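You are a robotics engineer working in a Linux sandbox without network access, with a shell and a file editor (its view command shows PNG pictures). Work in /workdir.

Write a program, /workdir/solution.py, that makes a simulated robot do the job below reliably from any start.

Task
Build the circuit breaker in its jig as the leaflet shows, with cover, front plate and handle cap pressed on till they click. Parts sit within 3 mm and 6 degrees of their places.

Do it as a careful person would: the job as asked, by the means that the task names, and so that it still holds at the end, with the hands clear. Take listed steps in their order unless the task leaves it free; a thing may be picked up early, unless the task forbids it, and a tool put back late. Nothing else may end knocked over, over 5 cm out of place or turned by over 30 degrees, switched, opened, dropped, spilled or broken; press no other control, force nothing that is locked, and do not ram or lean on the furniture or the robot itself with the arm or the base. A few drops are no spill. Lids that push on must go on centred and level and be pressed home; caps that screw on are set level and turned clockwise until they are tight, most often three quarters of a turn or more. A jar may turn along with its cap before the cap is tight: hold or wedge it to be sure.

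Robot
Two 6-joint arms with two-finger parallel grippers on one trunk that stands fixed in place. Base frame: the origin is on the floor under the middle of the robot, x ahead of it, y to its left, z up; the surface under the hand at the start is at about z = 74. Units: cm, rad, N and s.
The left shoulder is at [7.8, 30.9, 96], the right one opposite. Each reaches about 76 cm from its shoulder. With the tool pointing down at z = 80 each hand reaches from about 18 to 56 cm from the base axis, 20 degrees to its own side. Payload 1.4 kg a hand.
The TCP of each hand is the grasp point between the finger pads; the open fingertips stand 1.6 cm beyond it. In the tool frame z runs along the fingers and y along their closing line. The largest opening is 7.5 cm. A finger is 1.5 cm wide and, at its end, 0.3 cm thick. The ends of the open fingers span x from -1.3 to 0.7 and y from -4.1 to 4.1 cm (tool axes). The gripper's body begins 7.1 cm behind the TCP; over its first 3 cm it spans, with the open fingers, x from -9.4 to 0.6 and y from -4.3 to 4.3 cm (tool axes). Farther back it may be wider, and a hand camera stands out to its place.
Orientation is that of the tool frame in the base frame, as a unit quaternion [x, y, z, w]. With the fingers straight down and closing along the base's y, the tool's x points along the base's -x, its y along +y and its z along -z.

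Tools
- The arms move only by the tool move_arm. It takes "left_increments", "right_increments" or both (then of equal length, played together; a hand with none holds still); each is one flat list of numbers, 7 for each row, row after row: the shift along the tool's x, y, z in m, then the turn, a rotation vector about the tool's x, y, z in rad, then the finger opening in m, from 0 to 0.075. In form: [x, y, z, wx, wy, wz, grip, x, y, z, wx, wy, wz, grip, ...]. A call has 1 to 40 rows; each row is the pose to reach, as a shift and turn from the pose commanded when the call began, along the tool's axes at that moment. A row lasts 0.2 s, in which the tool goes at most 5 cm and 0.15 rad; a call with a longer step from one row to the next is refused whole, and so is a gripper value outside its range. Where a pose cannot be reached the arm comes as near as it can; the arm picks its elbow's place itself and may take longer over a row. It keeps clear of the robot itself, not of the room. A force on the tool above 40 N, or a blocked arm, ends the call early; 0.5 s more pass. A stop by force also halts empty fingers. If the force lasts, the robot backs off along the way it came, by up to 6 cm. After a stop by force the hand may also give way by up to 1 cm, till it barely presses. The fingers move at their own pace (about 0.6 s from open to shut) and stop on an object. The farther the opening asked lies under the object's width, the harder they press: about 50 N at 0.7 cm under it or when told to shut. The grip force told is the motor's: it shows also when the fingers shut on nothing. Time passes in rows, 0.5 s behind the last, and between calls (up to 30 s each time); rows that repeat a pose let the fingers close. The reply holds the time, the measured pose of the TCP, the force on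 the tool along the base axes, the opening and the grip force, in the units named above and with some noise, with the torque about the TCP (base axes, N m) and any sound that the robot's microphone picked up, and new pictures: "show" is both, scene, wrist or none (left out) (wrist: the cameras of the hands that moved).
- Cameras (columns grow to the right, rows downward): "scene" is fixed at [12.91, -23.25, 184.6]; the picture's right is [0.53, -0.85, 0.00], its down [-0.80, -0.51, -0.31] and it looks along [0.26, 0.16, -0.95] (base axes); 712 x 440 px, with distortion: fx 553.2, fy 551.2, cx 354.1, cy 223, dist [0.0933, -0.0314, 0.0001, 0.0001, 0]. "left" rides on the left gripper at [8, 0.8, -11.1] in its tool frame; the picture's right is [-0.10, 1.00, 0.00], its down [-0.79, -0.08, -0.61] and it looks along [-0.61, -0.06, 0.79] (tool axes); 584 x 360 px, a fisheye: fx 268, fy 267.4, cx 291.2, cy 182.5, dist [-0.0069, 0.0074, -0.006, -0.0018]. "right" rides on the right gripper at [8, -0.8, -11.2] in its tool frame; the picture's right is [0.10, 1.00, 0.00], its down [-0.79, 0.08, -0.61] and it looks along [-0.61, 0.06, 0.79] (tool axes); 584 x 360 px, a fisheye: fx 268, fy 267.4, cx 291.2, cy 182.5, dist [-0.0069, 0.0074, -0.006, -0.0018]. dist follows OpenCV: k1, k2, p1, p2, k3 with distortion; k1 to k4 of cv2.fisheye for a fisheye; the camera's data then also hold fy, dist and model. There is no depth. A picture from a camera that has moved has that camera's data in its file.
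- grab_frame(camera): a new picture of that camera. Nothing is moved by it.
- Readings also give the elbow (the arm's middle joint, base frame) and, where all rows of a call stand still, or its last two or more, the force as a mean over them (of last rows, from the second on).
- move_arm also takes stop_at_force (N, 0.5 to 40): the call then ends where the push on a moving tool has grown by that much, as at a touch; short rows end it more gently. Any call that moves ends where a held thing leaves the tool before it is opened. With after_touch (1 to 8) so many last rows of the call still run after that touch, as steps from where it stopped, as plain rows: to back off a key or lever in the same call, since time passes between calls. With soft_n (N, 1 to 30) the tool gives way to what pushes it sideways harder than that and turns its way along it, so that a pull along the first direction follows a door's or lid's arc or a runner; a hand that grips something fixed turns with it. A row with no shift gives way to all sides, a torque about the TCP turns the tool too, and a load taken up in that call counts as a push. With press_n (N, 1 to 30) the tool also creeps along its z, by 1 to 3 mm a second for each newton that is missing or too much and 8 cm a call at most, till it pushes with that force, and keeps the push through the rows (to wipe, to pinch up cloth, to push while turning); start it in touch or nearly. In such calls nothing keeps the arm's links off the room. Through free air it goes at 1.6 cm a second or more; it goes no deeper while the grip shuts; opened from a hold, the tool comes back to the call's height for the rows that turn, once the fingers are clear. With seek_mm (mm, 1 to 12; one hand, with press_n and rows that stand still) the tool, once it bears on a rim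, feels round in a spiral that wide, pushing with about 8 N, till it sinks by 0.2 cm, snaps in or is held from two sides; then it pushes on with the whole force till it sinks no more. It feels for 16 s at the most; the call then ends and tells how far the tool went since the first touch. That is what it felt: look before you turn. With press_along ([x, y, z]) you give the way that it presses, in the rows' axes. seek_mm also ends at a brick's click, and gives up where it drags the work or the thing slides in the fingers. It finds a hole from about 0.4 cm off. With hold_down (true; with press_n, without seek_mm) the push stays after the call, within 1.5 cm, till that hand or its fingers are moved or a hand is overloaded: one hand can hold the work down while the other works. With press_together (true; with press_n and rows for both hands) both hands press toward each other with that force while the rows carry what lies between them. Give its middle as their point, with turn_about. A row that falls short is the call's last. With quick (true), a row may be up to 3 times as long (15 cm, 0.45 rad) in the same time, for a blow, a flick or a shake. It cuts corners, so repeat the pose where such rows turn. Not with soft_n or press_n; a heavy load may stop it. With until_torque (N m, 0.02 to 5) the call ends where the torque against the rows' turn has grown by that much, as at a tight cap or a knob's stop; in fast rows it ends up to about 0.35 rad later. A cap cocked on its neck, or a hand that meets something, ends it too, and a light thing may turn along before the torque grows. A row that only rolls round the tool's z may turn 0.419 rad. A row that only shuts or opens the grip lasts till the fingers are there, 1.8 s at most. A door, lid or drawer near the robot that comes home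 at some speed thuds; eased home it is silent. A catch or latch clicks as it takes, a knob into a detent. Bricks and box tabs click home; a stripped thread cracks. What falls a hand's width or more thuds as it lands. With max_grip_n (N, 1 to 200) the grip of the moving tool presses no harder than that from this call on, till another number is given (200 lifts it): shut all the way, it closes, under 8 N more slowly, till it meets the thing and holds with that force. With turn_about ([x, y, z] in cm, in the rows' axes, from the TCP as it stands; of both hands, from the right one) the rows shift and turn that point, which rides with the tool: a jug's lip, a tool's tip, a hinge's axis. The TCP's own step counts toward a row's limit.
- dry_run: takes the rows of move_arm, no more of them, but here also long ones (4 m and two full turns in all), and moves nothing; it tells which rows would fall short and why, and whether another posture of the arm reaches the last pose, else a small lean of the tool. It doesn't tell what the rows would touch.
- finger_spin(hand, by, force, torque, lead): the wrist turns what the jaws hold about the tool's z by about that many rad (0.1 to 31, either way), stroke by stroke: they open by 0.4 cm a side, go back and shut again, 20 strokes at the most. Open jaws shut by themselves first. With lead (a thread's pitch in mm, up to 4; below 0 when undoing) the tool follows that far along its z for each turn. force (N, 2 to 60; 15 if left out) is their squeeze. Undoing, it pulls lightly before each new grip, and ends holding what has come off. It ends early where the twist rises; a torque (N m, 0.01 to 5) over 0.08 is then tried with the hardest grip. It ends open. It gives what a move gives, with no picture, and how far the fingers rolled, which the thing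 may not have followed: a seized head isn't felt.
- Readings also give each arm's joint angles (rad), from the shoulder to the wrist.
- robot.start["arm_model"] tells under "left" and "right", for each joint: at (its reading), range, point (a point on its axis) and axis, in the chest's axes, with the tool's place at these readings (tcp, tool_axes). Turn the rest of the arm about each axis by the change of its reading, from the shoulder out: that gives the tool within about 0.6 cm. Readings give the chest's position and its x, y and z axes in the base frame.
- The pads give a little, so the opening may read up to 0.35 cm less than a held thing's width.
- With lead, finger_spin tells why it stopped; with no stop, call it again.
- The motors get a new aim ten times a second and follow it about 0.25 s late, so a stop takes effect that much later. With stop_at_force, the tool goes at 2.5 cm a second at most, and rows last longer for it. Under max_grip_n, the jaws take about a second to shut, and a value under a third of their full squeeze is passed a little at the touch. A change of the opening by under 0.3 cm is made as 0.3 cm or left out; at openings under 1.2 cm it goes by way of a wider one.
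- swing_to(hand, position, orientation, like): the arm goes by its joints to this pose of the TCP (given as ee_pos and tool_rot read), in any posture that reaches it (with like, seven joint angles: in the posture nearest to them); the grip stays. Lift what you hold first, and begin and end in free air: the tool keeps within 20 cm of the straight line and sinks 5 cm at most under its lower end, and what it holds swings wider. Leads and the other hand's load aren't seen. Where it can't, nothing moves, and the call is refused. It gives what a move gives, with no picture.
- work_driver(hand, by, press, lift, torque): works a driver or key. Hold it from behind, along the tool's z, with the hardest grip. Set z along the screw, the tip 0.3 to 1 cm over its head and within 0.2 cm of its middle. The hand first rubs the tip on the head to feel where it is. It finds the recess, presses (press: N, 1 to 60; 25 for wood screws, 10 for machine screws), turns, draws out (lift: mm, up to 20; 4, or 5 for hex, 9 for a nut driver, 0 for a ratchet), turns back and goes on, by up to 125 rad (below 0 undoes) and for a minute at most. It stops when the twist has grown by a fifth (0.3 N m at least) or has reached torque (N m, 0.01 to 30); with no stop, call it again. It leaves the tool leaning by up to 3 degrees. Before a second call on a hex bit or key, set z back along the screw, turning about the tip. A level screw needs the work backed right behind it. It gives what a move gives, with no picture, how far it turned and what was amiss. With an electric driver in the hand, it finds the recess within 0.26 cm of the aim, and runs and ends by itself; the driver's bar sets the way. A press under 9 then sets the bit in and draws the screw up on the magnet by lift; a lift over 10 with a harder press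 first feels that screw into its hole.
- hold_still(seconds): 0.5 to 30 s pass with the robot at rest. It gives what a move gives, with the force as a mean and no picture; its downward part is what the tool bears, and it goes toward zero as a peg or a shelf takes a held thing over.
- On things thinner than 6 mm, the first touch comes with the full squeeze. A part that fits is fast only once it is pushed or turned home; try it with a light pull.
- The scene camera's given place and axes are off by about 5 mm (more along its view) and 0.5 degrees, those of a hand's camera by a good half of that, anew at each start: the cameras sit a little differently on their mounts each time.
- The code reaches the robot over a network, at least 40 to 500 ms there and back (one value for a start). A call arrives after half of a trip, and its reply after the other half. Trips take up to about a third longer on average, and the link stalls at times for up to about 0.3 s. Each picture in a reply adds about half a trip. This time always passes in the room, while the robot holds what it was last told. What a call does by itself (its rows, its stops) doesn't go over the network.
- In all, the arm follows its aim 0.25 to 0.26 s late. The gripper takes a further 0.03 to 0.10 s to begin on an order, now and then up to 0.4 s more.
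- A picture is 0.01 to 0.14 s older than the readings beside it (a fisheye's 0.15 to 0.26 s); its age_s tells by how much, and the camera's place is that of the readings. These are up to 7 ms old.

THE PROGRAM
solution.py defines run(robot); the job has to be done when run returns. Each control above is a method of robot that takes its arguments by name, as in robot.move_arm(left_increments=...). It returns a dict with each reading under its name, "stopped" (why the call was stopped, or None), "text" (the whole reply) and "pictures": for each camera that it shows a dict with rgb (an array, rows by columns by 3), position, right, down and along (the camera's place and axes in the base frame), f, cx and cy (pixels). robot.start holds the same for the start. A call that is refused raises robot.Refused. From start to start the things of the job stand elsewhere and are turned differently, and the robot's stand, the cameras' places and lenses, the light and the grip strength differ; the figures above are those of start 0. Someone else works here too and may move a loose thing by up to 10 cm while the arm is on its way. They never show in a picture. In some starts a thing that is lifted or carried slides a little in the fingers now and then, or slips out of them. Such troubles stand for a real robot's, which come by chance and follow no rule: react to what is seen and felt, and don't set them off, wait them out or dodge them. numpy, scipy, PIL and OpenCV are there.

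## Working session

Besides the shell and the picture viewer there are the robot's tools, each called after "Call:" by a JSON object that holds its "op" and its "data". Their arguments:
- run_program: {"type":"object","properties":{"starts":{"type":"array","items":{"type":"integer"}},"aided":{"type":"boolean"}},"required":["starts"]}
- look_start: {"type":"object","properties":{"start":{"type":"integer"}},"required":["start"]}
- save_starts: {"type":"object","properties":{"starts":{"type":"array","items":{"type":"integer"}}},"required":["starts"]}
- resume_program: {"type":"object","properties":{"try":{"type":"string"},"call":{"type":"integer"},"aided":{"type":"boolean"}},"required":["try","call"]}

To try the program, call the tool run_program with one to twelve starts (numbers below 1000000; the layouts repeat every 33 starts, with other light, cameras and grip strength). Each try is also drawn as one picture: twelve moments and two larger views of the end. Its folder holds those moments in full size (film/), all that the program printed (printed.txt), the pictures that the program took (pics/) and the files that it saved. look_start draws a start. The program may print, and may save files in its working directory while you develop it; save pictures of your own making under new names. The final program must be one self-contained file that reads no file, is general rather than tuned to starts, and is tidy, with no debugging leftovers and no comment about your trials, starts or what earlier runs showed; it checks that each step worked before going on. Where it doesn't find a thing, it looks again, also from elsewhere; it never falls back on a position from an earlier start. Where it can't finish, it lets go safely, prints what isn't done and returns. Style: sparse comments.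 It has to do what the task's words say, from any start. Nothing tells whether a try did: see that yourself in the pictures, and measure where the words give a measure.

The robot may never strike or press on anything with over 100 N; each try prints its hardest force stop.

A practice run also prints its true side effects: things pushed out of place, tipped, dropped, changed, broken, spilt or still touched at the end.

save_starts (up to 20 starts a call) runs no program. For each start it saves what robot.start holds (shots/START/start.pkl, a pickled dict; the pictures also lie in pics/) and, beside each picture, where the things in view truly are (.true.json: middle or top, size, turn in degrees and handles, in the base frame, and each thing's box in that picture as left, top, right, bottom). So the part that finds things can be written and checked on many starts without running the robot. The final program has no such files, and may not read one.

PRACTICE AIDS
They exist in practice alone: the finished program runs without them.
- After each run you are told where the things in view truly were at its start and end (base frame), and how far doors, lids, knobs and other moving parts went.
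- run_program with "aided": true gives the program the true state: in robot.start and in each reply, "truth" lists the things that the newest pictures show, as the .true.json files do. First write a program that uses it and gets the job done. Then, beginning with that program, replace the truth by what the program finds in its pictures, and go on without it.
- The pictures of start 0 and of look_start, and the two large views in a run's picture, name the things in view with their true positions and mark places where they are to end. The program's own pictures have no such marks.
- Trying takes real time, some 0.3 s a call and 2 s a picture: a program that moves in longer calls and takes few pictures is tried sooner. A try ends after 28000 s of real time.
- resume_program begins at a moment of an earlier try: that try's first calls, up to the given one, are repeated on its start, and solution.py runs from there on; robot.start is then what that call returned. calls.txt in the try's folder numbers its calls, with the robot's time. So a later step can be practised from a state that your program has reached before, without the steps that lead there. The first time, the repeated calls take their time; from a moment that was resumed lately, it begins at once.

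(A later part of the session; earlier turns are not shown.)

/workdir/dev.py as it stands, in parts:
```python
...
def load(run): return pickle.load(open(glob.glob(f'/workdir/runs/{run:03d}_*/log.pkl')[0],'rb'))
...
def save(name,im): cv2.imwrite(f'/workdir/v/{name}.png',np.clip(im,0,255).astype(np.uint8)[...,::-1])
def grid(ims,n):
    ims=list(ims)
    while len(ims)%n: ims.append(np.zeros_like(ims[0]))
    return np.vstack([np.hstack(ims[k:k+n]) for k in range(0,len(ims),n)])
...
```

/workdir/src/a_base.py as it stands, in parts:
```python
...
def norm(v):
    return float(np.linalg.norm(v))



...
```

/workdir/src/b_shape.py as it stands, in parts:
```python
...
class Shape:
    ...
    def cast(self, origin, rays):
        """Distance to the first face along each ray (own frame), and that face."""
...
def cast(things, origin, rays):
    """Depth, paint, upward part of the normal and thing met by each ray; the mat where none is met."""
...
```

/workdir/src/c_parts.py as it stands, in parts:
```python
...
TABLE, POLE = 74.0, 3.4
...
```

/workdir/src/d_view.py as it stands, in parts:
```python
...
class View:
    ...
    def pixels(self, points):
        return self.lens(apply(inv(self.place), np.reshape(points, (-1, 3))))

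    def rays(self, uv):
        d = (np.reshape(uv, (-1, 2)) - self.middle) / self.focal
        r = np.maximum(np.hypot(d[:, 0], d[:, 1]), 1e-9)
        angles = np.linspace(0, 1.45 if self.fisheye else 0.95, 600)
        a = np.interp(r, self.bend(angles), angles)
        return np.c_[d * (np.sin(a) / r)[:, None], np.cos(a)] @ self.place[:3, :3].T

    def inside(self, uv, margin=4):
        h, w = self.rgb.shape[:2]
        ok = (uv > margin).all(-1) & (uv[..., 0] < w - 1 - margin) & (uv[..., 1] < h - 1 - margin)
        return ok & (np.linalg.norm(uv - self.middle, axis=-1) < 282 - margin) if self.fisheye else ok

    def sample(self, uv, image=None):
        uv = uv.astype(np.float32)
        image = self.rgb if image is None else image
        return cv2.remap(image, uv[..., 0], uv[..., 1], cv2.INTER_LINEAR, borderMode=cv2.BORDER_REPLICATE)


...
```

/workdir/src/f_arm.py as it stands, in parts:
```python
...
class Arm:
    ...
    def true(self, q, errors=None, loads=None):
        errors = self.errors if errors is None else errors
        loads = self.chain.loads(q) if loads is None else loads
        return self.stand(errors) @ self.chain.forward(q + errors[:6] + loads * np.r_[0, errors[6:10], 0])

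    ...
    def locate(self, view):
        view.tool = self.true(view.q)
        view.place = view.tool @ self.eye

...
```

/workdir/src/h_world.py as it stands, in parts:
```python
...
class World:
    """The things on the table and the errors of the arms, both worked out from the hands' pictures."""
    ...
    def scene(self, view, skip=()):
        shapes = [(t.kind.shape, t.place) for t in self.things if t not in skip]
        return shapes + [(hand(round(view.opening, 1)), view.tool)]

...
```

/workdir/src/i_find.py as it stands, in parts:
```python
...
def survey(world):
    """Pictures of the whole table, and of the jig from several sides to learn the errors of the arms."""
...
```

Call:
{"op": "run_program", "data": {"starts": [5,7,9,15,20,23,26,32]}}

```text
start 5: the program ran to its end; ended at 69 s after 34 calls; force stops 0; side effects: none; picture: runs/011_start5/film.png
truly, at the start (base frame, cm): fixed contact middle [55.6, 3.2, 75.7], turned 94.0 degrees; splitter pack middle [25.0, 1.9, 76.0], turned 19.0 degrees; trip unit middle [58.6, -49.0, 76.2], turned -96.0 degrees; fixed contact middle [57.5, 13.9, 75.7], turned -93.0 degrees; splitter pack middle [46.6, 7.1, 76.0], turned -41.0 degrees; trip unit middle [26.3, -22.9, 76.2], turned -112.0 degrees; fixed contact middle [54.4, -9.2, 75.7], turned 9.0 degrees; splitter pack middle [51.6, 23.9, 76.0], turned 168.0 degrees; trip unit middle [55.2, -22.5, 76.2], turned 63.0 degrees; contact crossbar middle [32.7, -4.1, 75.3], turned 81.0 degrees; toggle mechanism middle [27.8, 20.3, 77.8], turned 0.0 degrees; alarm switch middle [52.2, -32.8, 75.1], turned 55.0 degrees; shunt release middle [51.3, -43.7, 75.1], turned 25.0 degrees; phase barrier middle [36.1, 14.0, 77.3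], turned 0.0 degrees; phase barrier middle [38.7, 14.0, 77.3], turned 0.0 degrees; phase barrier middle [41.3, 14.0, 77.3], turned 0.0 degrees
truly, at the end (base frame, cm): fixed contact middle [55.6, 3.2, 75.7], turned 94.0 degrees; splitter pack middle [25.0, 1.9, 76.0], turned 19.0 degrees; trip unit middle [58.6, -49.0, 76.2], turned -96.0 degrees; fixed contact middle [57.5, 13.9, 75.7], turned -93.0 degrees; splitter pack middle [46.6, 7.1, 76.0], turned -41.0 degrees; trip unit middle [26.3, -22.9, 76.2], turned -112.0 degrees; fixed contact middle [54.4, -9.2, 75.7], turned 9.0 degrees; splitter pack middle [51.6, 23.9, 76.0], turned 168.0 degrees; trip unit middle [55.2, -22.5, 76.2], turned 63.0 degrees; contact crossbar middle [32.7, -4.1, 75.3], turned 81.0 degrees; toggle mechanism middle [27.8, 20.3, 77.8], turned 0.0 degrees; alarm switch middle [52.2, -32.8, 75.1], turned 55.0 degrees; shunt release middle [51.3, -43.7, 75.1], turned 25.0 degrees; phase barrier middle [36.1, 14.0, 77.3], turned 0.0 degrees; phase barrier middle [38.7, 14.0, 77.3], turned 0.0 degrees; phase barrier middle [41.3, 14.0, 77.3], turned 0.0 degrees
left [-1.2  -0.59  0.62 -1.36  2.13 -4.06 -0.4   0.09  0.03 -0.02] [-0.29  0.41  0.19] [-0.21  0.08 -0.13]
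right [-1.3  -1.36  2.01  1.63  0.15 -0.74 -0.14 -0.5  -0.38 -0.01] [ 0.29 -0.41  0.41] [ 0.12 -0.08 -0.01]
[ 38.69 -21.33  74.  ] -1.4456024628966244 9
calls 34 pictures 16 real 65 cpu 5

start 7: the program ran to its end; ended at 71 s after 34 calls; force stops 0; side effects: none; picture: runs/011_start7/film.png
truly, at the start (base frame, cm): fixed contact middle [56.2, 13.1, 75.7], turned -123.0 degrees; splitter pack middle [65.7, 14.7, 76.0], turned -61.0 degrees; trip unit middle [58.8, -25.5, 76.2], turned 126.0 degrees; fixed contact middle [42.1, 14.3, 75.7], turned -28.0 degrees; splitter pack middle [28.2, 16.5, 76.0], turned -98.0 degrees; trip unit middle [50.8, -34.3, 76.2], turned 126.0 degrees; fixed contact middle [64.7, 29.4, 75.7], turned -180.0 degrees; splitter pack middle [46.5, 5.4, 76.0], turned -163.0 degrees; trip unit middle [49.4, -23.8, 76.2], turned -105.0 degrees; contact crossbar middle [29.9, -4.9, 75.3], turned -111.0 degrees; toggle mechanism middle [61.6, -5.3, 77.8], turned -30.0 degrees; alarm switch middle [59.7, -11.8, 75.1], turned -27.0 degrees; shunt release middle [52.3, -45.0, 75.1], turned -73.0 degrees; phase barrier middle [41.1, 24.0, 77.3], turned 0.0 degrees; phase barrier middle [43.7, 24.0, 77.3], turned 0.0 degrees; phase barrier middle [46.3, 24.0, 77.3], turned 0.0 degrees
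truly, at the end (base frame, cm): fixed contact middle [56.2, 13.1, 75.7], turned -123.0 degrees; splitter pack middle [65.7, 14.7, 76.0], turned -61.0 degrees; trip unit middle [58.8, -25.5, 76.2], turned 126.0 degrees; fixed contact middle [42.1, 14.3, 75.7], turned -28.0 degrees; splitter pack middle [28.2, 16.5, 76.0], turned -98.0 degrees; trip unit middle [50.8, -34.3, 76.2], turned 126.0 degrees; fixed contact middle [64.7, 29.4, 75.7], turned -180.0 degrees; splitter pack middle [46.5, 5.4, 76.0], turned -163.0 degrees; trip unit middle [49.4, -23.8, 76.2], turned -105.0 degrees; contact crossbar middle [29.9, -4.9, 75.3], turned -111.0 degrees; toggle mechanism middle [61.6, -5.3, 77.8], turned -30.0 degrees; alarm switch middle [59.7, -11.8, 75.1], turned -27.0 degrees; shunt release middle [52.3, -45.0, 75.1], turned -73.0 degrees; phase barrier middle [41.1, 24.0, 77.3], turned 0.0 degrees; phase barrier middle [43.7, 24.0, 77.3], turned 0.0 degrees; phase barrier middle [46.3, 24.0, 77.3], turned 0.0 degrees
left [ 0.34 -1.22  1.53 -1.92  3.49 -2.16  0.32 -0.16 -0.11 -0.07] [-0.04  0.09 -0.56] [ 0.03 -0.07 -0.13]
right [-0.68 -0.48  0.86 -0.5   0.19 -2.83  0.06 -0.12 -0.46 -0.07] [ 0.04 -0.09 -0.04] [ 0.4   0.11 -0.23]
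[ 45.21 -10.73  74.  ] -0.5789613032218212 9
calls 34 pictures 16 real 69 cpu 6

start 9: the program ran to its end; ended at 66 s after 34 calls; force stops 0; side effects: none; picture: runs/011_start9/film.png
truly, at the start (base frame, cm): fixed contact middle [60.0, 4.3, 75.7], turned -130.0 degrees; splitter pack middle [43.2, 19.6, 76.0], turned -28.0 degrees; trip unit middle [44.6, -36.3, 76.2], turned -19.0 degrees; fixed contact middle [38.5, 12.0, 75.7], turned 17.0 degrees; splitter pack middle [31.1, -7.5, 76.0], turned -151.0 degrees; trip unit middle [53.4, -33.5, 76.2], turned -119.0 degrees; fixed contact middle [59.4, 34.5, 75.7], turned 61.0 degrees; splitter pack middle [37.0, 38.2, 76.0], turned -136.0 degrees; trip unit middle [53.7, -19.3, 76.2], turned 87.0 degrees; contact crossbar middle [28.9, 7.5, 75.3], turned 92.0 degrees; toggle mechanism middle [51.4, 9.2, 77.8], turned -13.0 degrees; alarm switch middle [52.8, -27.0, 75.1], turned 35.0 degrees; shunt release middle [64.7, -35.2, 75.1], turned 145.0 degrees; phase barrier middle [41.1, 29.0, 77.3], turned 0.0 degrees; phase barrier middle [43.7, 29.0, 77.3], turned 0.0 degrees; phase barrier middle [46.3, 29.0, 77.3], turned 0.0 degrees
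truly, at the end (base frame, cm): fixed contact middle [60.0, 4.3, 75.7], turned -130.0 degrees; splitter pack middle [43.2, 19.6, 76.0], turned -28.0 degrees; trip unit middle [44.6, -36.3, 76.2], turned -19.0 degrees; fixed contact middle [38.5, 12.0, 75.7], turned 17.0 degrees; splitter pack middle [31.1, -7.5, 76.0], turned -151.0 degrees; trip unit middle [53.4, -33.5, 76.2], turned -119.0 degrees; fixed contact middle [59.4, 34.5, 75.7], turned 61.0 degrees; splitter pack middle [37.0, 38.2, 76.0], turned -136.0 degrees; trip unit middle [53.7, -19.3, 76.2], turned 87.0 degrees; contact crossbar middle [28.9, 7.5, 75.3], turned 92.0 degrees; toggle mechanism middle [51.4, 9.2, 77.8], turned -13.0 degrees; alarm switch middle [52.8, -27.0, 75.1], turned 35.0 degrees; shunt release middle [64.7, -35.2, 75.1], turned 145.0 degrees; phase barrier middle [41.1, 29.0, 77.3], turned 0.0 degrees; phase barrier middle [43.7, 29.0, 77.3], turned 0.0 degrees; phase barrier middle [46.3, 29.0, 77.3], turned 0.0 degrees
left [-0.87 -2.09  0.96 -1.8  -2.99 -3.23 -0.76 -0.2  -0.11  0.2 ] [-0.16 -0.07 -0.34] [-0.05  0.18  0.32]
right [-0.52 -1.33  1.35 -1.02 -0.51  1.98 -0.27 -0.09 -0.43  0.05] [ 0.16  0.07 -0.12] [ 0.44 -0.07 -0.03]
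[45.26 -5.   74.  ] 0.18875380861447297 9
calls 34 pictures 16 real 65 cpu 5

start 15: the program ran to its end; ended at 69 s after 34 calls; force stops 0; side effects: none; picture: runs/011_start15/film.png
truly, at the start (base frame, cm): fixed contact middle [39.4, 1.5, 75.7], turned -110.0 degrees; splitter pack middle [52.7, -4.3, 76.0], turned -162.0 degrees; trip unit middle [41.4, -47.7, 76.2], turned 64.0 degrees; fixed contact middle [45.8, 28.0, 75.7], turned -145.0 degrees; splitter pack middle [64.9, 6.0, 76.0], turned 57.0 degrees; trip unit middle [54.9, -19.3, 76.2], turned -50.0 degrees; fixed contact middle [52.5, 9.0, 75.7], turned 155.0 degrees; splitter pack middle [28.4, -6.5, 76.0], turned -158.0 degrees; trip unit middle [47.1, -29.9, 76.2], turned -77.0 degrees; contact crossbar middle [28.2, 2.2, 75.3], turned -146.0 degrees; toggle mechanism middle [46.8, -0.4, 77.8], turned 162.0 degrees; alarm switch middle [54.7, -27.1, 75.1], turned 32.0 degrees; shunt release middle [38.0, -57.6, 75.1], turned -155.0 degrees; phase barrier middle [36.1, 19.0, 77.3], turned 0.0 degrees; phase barrier middle [38.7, 19.0, 77.3], turned 0.0 degrees; phase barrier middle [41.3, 19.0, 77.3], turned 0.0 degrees
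truly, at the end (base frame, cm): fixed contact middle [39.4, 1.5, 75.7], turned -110.0 degrees; splitter pack middle [52.7, -4.3, 76.0], turned -162.0 degrees; trip unit middle [41.4, -47.7, 76.2], turned 64.0 degrees; fixed contact middle [45.8, 28.0, 75.7], turned -145.0 degrees; trip unit middle [54.9, -19.3, 76.2], turned -50.0 degrees; fixed contact middle [52.5, 9.0, 75.7], turned 155.0 degrees; splitter pack middle [28.4, -6.5, 76.0], turned -158.0 degrees; trip unit middle [47.1, -29.9, 76.2], turned -77.0 degrees; contact crossbar middle [28.2, 2.2, 75.3], turned -146.0 degrees; toggle mechanism middle [46.8, -0.4, 77.8], turned 162.0 degrees; alarm switch middle [54.7, -27.1, 75.1], turned 32.0 degrees; shunt release middle [38.0, -57.6, 75.1], turned -155.0 degrees; phase barrier middle [36.1, 19.0, 77.3], turned 0.0 degrees; phase barrier middle [38.7, 19.0, 77.3], turned 0.0 degrees; phase barrier middle [41.3, 19.0, 77.3], turned 0.0 degrees; phase barrier middle [43.9, 19.0, 77.3], turned 0.0 degrees
left [-0.95 -0.69  2.14  1.23 -2.42  4.24 -0.73 -0.44 -0.14  0.06] [0.13 0.01 0.62] [-0.34  0.24 -0.13]
right [ 2.04 -1.5   2.   -0.17  2.5  -1.52 -0.27 -0.5  -0.49 -0.07] [-0.13 -0.01  0.39] [ 0.1  -0.12 -0.3 ]
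[ 38.4  -14.68  74.  ] 1.4627985980151568 9
calls 34 pictures 16 real 67 cpu 5

start 20: the program ran to its end; ended at 69 s after 34 calls; force stops 0; side effects: none; picture: runs/011_start20/film.png
truly, at the start (base frame, cm): fixed contact middle [59.9, -2.8, 75.7], turned -58.0 degrees; splitter pack middle [30.2, -0.5, 76.0], turned 11.0 degrees; trip unit middle [54.8, -48.0, 76.2], turned -55.0 degrees; fixed contact middle [53.4, 13.3, 75.7], turned -102.0 degrees; splitter pack middle [31.0, 27.2, 76.0], turned -65.0 degrees; trip unit middle [58.6, -30.7, 76.2], turned -113.0 degrees; fixed contact middle [51.1, 39.5, 75.7], turned -36.0 degrees; splitter pack middle [54.8, 24.0, 76.0], turned -86.0 degrees; trip unit middle [58.8, -24.5, 76.2], turned 71.0 degrees; contact crossbar middle [31.3, 39.5, 75.3], turned 117.0 degrees; toggle mechanism middle [36.2, 13.2, 77.8], turned -44.0 degrees; alarm switch middle [47.4, -37.6, 75.1], turned -82.0 degrees; shunt release middle [57.9, -10.8, 75.1], turned -91.0 degrees; phase barrier middle [41.1, 29.0, 77.3], turned 0.0 degrees; phase barrier middle [43.7, 29.0, 77.3], turned 0.0 degrees; phase barrier middle [46.3, 29.0, 77.3], turned 0.0 degrees
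truly, at the end (base frame, cm): fixed contact middle [59.9, -2.8, 75.7], turned -58.0 degrees; splitter pack middle [30.2, -0.5, 76.0], turned 11.0 degrees; trip unit middle [54.8, -48.0, 76.2], turned -55.0 degrees; fixed contact middle [53.4, 13.3, 75.7], turned -102.0 degrees; splitter pack middle [31.0, 27.2, 76.0], turned -65.0 degrees; trip unit middle [58.6, -30.7, 76.2], turned -113.0 degrees; fixed contact middle [51.1, 39.5, 75.7], turned -36.0 degrees; splitter pack middle [54.8, 24.0, 76.0], turned -86.0 degrees; trip unit middle [58.8, -24.5, 76.2], turned 71.0 degrees; contact crossbar middle [31.3, 39.5, 75.3], turned 117.0 degrees; toggle mechanism middle [36.2, 13.2, 77.8], turned -44.0 degrees; alarm switch middle [47.4, -37.6, 75.1], turned -82.0 degrees; shunt release middle [57.9, -10.8, 75.1], turned -91.0 degrees; phase barrier middle [41.1, 29.0, 77.3], turned 0.0 degrees; phase barrier middle [43.7, 29.0, 77.3], turned 0.0 degrees; phase barrier middle [46.3, 29.0, 77.3], turned 0.0 degrees
left [-1.94 -2.42  5.22 -8.43  1.17 -0.51  0.13 -0.68  0.04 -0.07] [-0.34  0.28  0.69] [-0.26 -0.02  0.37]
right [-1.01 -1.2   1.42  2.31  0.35 -0.27 -0.15  0.01 -0.32  0.03] [ 0.34 -0.28 -0.4 ] [ 0.44 -0.08 -0.05]
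[44.55 -5.97 74.  ] -0.8295192695483343 9
calls 34 pictures 16 real 68 cpu 5

start 23: the program ran to its end; ended at 70 s after 34 calls; force stops 0; side effects: none; picture: runs/011_start23/film.png
truly, at the start (base frame, cm): fixed contact middle [51.6, 19.3, 75.7], turned -176.0 degrees; splitter pack middle [26.8, -12.0, 76.0], turned 27.0 degrees; trip unit middle [54.5, -23.3, 76.2], turned 38.0 degrees; fixed contact middle [48.2, 8.7, 75.7], turned 99.0 degrees; splitter pack middle [37.2, 35.4, 76.0], turned -21.0 degrees; trip unit middle [52.3, -34.2, 76.2], turned -73.0 degrees; fixed contact middle [28.0, 34.0, 75.7], turned 67.0 degrees; splitter pack middle [52.6, 1.6, 76.0], turned -143.0 degrees; trip unit middle [38.0, -43.2, 76.2], turned 8.0 degrees; contact crossbar middle [32.5, 5.2, 75.3], turned -4.0 degrees; toggle mechanism middle [28.7, 17.0, 77.8], turned -19.0 degrees; alarm switch middle [40.8, -49.2, 75.1], turned -38.0 degrees; shunt release middle [31.0, -55.4, 75.1], turned -52.0 degrees; phase barrier middle [36.1, 24.0, 77.3], turned 0.0 degrees; phase barrier middle [38.7, 24.0, 77.3], turned 0.0 degrees; phase barrier middle [41.3, 24.0, 77.3], turned 0.0 degrees
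truly, at the end (base frame, cm): fixed contact middle [51.6, 19.3, 75.7], turned -176.0 degrees; splitter pack middle [26.8, -12.0, 76.0], turned 27.0 degrees; trip unit middle [54.5, -23.3, 76.2], turned 38.0 degrees; fixed contact middle [48.2, 8.7, 75.7], turned 99.0 degrees; splitter pack middle [37.2, 35.4, 76.0], turned -21.0 degrees; trip unit middle [52.3, -34.2, 76.2], turned -73.0 degrees; fixed contact middle [28.0, 34.0, 75.7], turned 67.0 degrees; splitter pack middle [52.6, 1.6, 76.0], turned -143.0 degrees; trip unit middle [38.0, -43.2, 76.2], turned 8.0 degrees; contact crossbar middle [32.5, 5.2, 75.3], turned -4.0 degrees; toggle mechanism middle [28.7, 17.0, 77.8], turned -19.0 degrees; alarm switch middle [40.8, -49.2, 75.1], turned -38.0 degrees; shunt release middle [31.0, -55.4, 75.1], turned -52.0 degrees; phase barrier middle [36.1, 24.0, 77.3], turned 0.0 degrees; phase barrier middle [38.7, 24.0, 77.3], turned 0.0 degrees; phase barrier middle [41.3, 24.0, 77.3], turned 0.0 degrees
left [ 0.89 -0.12  0.74  3.27 -1.66 -2.48 -0.34 -0.04  0.    0.08] [0.39 0.16 0.15] [-0.09  0.07 -0.07]
right [ 2.47 -0.9   0.95 -3.39  1.49 -1.2  -0.32 -0.19 -0.59 -0.01] [-0.39 -0.16  0.64] [ 0.17  0.18 -0.19]
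[39.65 -9.13 74.  ] 2.0083331934066417 9
calls 34 pictures 16 real 68 cpu 6

start 26: the program ran to its end; ended at 65 s after 34 calls; force stops 0; side effects: none; picture: runs/011_start26/film.png
truly, at the start (base frame, cm): fixed contact middle [43.0, 1.6, 75.7], turned -83.0 degrees; splitter pack middle [43.6, -25.3, 76.0], turned -141.0 degrees; trip unit middle [51.9, -22.1, 76.2], turned -95.0 degrees; fixed contact middle [39.8, 8.8, 75.7], turned 19.0 degrees; splitter pack middle [45.6, 6.7, 76.0], turned 169.0 degrees; trip unit middle [43.8, -33.1, 76.2], turned 44.0 degrees; fixed contact middle [25.5, -12.3, 75.7], turned -149.0 degrees; splitter pack middle [52.7, 8.9, 76.0], turned -17.0 degrees; trip unit middle [32.6, -54.3, 76.2], turned 172.0 degrees; contact crossbar middle [29.8, 5.7, 75.3], turned -23.0 degrees; toggle mechanism middle [36.8, 32.5, 77.8], turned -116.0 degrees; alarm switch middle [39.6, -49.1, 75.1], turned -170.0 degrees; shunt release middle [52.6, -45.2, 75.1], turned 95.0 degrees; phase barrier middle [36.1, 24.0, 77.3], turned 0.0 degrees; phase barrier middle [38.7, 24.0, 77.3], turned 0.0 degrees; phase barrier middle [41.3, 24.0, 77.3], turned 0.0 degrees
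truly, at the end (base frame, cm): fixed contact middle [43.0, 1.6, 75.7], turned -83.0 degrees; splitter pack middle [43.6, -25.3, 76.0], turned -141.0 degrees; trip unit middle [51.9, -22.1, 76.2], turned -95.0 degrees; fixed contact middle [39.8, 8.8, 75.7], turned 19.0 degrees; splitter pack middle [45.6, 6.7, 76.0], turned 169.0 degrees; trip unit middle [43.8, -33.1, 76.2], turned 44.0 degrees; fixed contact middle [25.5, -12.3, 75.7], turned -149.0 degrees; splitter pack middle [52.7, 8.9, 76.0], turned -17.0 degrees; trip unit middle [32.6, -54.3, 76.2], turned 172.0 degrees; contact crossbar middle [29.8, 5.7, 75.3], turned -23.0 degrees; toggle mechanism middle [36.8, 32.5, 77.8], turned -116.0 degrees; alarm switch middle [39.6, -49.1, 75.1], turned -170.0 degrees; shunt release middle [52.6, -45.2, 75.1], turned 95.0 degrees; phase barrier middle [36.1, 24.0, 77.3], turned 0.0 degrees; phase barrier middle [38.7, 24.0, 77.3], turned 0.0 degrees; phase barrier middle [41.3, 24.0, 77.3], turned 0.0 degrees
left [-0.07  0.41  0.33  4.61 -0.73 -3.05  0.4   0.06  0.02  0.  ] [ 0.12  0.53 -0.21] [-0.01  0.42 -0.04]
right [ 1.12 -0.26  1.42  0.16 -0.6   2.7   0.14 -0.26 -0.24  0.05] [-0.12 -0.53  0.53] [-0.35 -0.01  0.62]
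[38.53 -9.54 74.  ] 1.1713684377659472 9
calls 34 pictures 16 real 63 cpu 5

start 32: the program ran to its end; ended at 68 s after 34 calls; force stops 0; side effects: none; picture: runs/011_start32/film.png
truly, at the start (base frame, cm): fixed contact middle [53.7, 34.9, 75.7], turned -94.0 degrees; splitter pack middle [39.8, -10.6, 76.0], turned -93.0 degrees; trip unit middle [68.1, -21.5, 76.2], turned -136.0 degrees; fixed contact middle [39.8, -4.3, 75.7], turned 143.0 degrees; splitter pack middle [55.0, 9.6, 76.0], turned 72.0 degrees; trip unit middle [60.8, -18.3, 76.2], turned -71.0 degrees; fixed contact middle [44.7, 14.4, 75.7], turned 120.0 degrees; splitter pack middle [66.0, 12.4, 76.0], turned -122.0 degrees; trip unit middle [41.3, -45.7, 76.2], turned -86.0 degrees; contact crossbar middle [44.5, 40.6, 75.3], turned 73.0 degrees; toggle mechanism middle [57.5, 17.4, 77.8], turned 146.0 degrees; alarm switch middle [47.4, -50.1, 75.1], turned -83.0 degrees; shunt release middle [55.7, -35.1, 75.1], turned 24.0 degrees; phase barrier middle [51.1, 29.0, 77.3], turned 0.0 degrees; phase barrier middle [53.7, 29.0, 77.3], turned 0.0 degrees; phase barrier middle [56.3, 29.0, 77.3], turned 0.0 degrees
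truly, at the end (base frame, cm): fixed contact middle [53.7, 34.9, 75.7], turned -94.0 degrees; splitter pack middle [39.8, -10.6, 76.0], turned -93.0 degrees; trip unit middle [68.1, -21.5, 76.2], turned -136.0 degrees; fixed contact middle [39.8, -4.3, 75.7], turned 143.0 degrees; splitter pack middle [55.0, 9.6, 76.0], turned 72.0 degrees; trip unit middle [60.8, -18.3, 76.2], turned -71.0 degrees; fixed contact middle [44.7, 14.4, 75.7], turned 120.0 degrees; splitter pack middle [66.0, 12.4, 76.0], turned -122.0 degrees; trip unit middle [41.3, -45.7, 76.2], turned -86.0 degrees; contact crossbar middle [44.5, 40.6, 75.3], turned 73.0 degrees; toggle mechanism middle [57.5, 17.4, 77.8], turned 146.0 degrees; alarm switch middle [47.4, -50.1, 75.1], turned -83.0 degrees; shunt release middle [55.7, -35.1, 75.1], turned 24.0 degrees; phase barrier middle [51.1, 29.0, 77.3], turned 0.0 degrees; phase barrier middle [53.7, 29.0, 77.3], turned 0.0 degrees; phase barrier middle [56.3, 29.0, 77.3], turned 0.0 degrees
left [ 0.49 -0.86  0.73  1.57 -2.26  1.58 -0.61 -0.17 -0.1   0.15] [0.29 0.21 0.23] [ 0.15 -0.34 -0.28]
right [ 1.98 -2.47  1.59 -4.43 -0.12 -0.75 -1.03 -0.18 -0.14 -0.15] [-0.29 -0.21  0.25] [ 0.05 -0.49  0.58]
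[55.07 -3.55 74.  ] 1.8442481065750342 9
calls 34 pictures 16 real 67 cpu 6
```

```bash
cd /workdir; cat >> dev.py <<'E'
def runlog(run,s=None): return pickle.load(open(glob.glob(f'/workdir/runs/{run:03d}_start{s if s is not None else "*"}/log.pkl')[0],'rb'))
class Replay:
    class Refused(Exception): pass
    def __init__(s,d): s.start=d['start'];s.log=d['log'];s.n=0
    def __getattr__(s,name):
        def call(**kw):
            if s.n>=len(s.log): raise SystemExit('log ends')
            n,k,r=s.log[s.n];s.n+=1
            assert n==name,(s.n,n,name)
            return r
        return call
def truth(s):
    T={}
    for c in ('scene','left','right'):
        j=json.load(open(f'/workdir/shots/{s%33}/pics/000_{c}.true.json'));j=j if isinstance(j,list) else j.get('things',j)
        for t in j: T[(t['name'],tuple(t['centre']))]=t
    return list(T.values())
E
cat > t1.py <<'E'
from dev import *
d=runlog(10,13);w=World(Replay(d));V=survey(w)
save('a',grid([v.rgb[::1,::1] for v in V[:4]+V[8:12]+[V[5]]],3))
E
python t1.py
```

```text
(no output)
```

View /workdir/v/a.png

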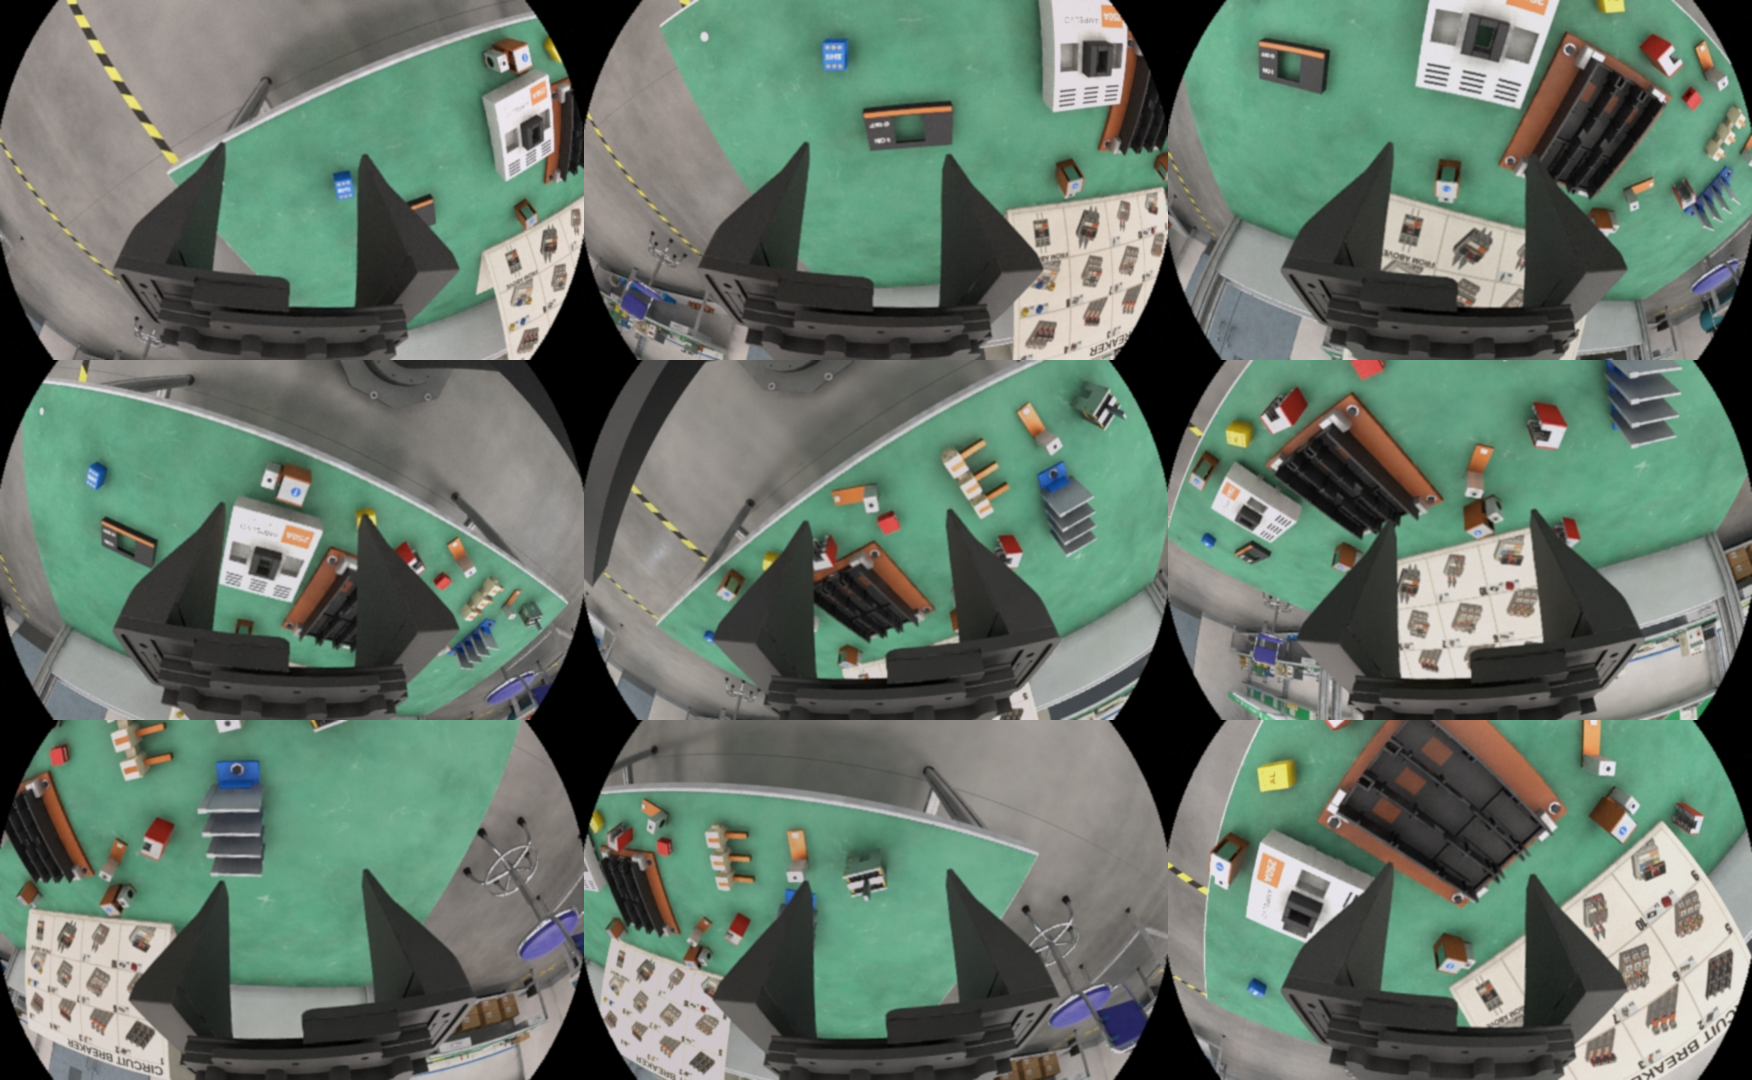

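```bash
cd /workdir && cat > t1.py <<'E'
from dev import *
GRID=np.stack(np.meshgrid(np.arange(15,90,.25),np.arange(-75,60,.25),[TABLE+.5],indexing='ij'),-1)[:,:,0]
def matlike(rgb):
    r,g,b=np.moveaxis(rgb+6,-1,0)
    return (g>1.28*r)&(g>1.08*b)&(g<1.6*b)&(g>45)
ims=[]
for run,s in ((10,13),(10,31),(11,20),(11,26)):
    w=World(Replay(runlog(run,s)));V=survey(w);t0=time.time()
    free=np.zeros(GRID.shape[:2]);other=free.copy();acc=np.zeros(GRID.shape);W=free.copy()
    for v in V:
        v.arm.locate(v);uv=v.pixels(GRID).reshape(*GRID.shape[:2],2);far=np.linalg.norm(GRID-v.place[:3,3],axis=2)
        u,vv=np.meshgrid(np.arange(0,584,3),np.arange(0,360,3));hid=(cast(w.scene(v),v.place[:3,3],v.rays(np.stack([u,vv],-1)))[3]>=0).reshape(u.shape)
        hid=cv2.dilate(hid.astype(np.uint8),np.ones((3,3)))
        ok=v.inside(uv)&(far<48)&(v.sample(uv/3,hid)==0);c=v.sample(uv);m=matlike(c)
        wt=ok*(30/far)**4
        free+=wt*m;other+=wt*~m;acc+=c*(wt**3)[...,None];W+=wt**3
    print(time.time()-t0)
    ims+=[(acc/(W[...,None]+1e-9))[::-1,::-1],np.dstack([other/(free+other+1e-9),free/(free+other+1e-9),other/(free+other+1e-9)>.8])[::-1,::-1]*255]
save('a',cv2.resize(grid(ims,2),None,fx=1.3,fy=1.3))
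E
python t1.py
```

```text
0.925180196762085
0.9024884700775146
0.9325523376464844
0.9230916500091553
```

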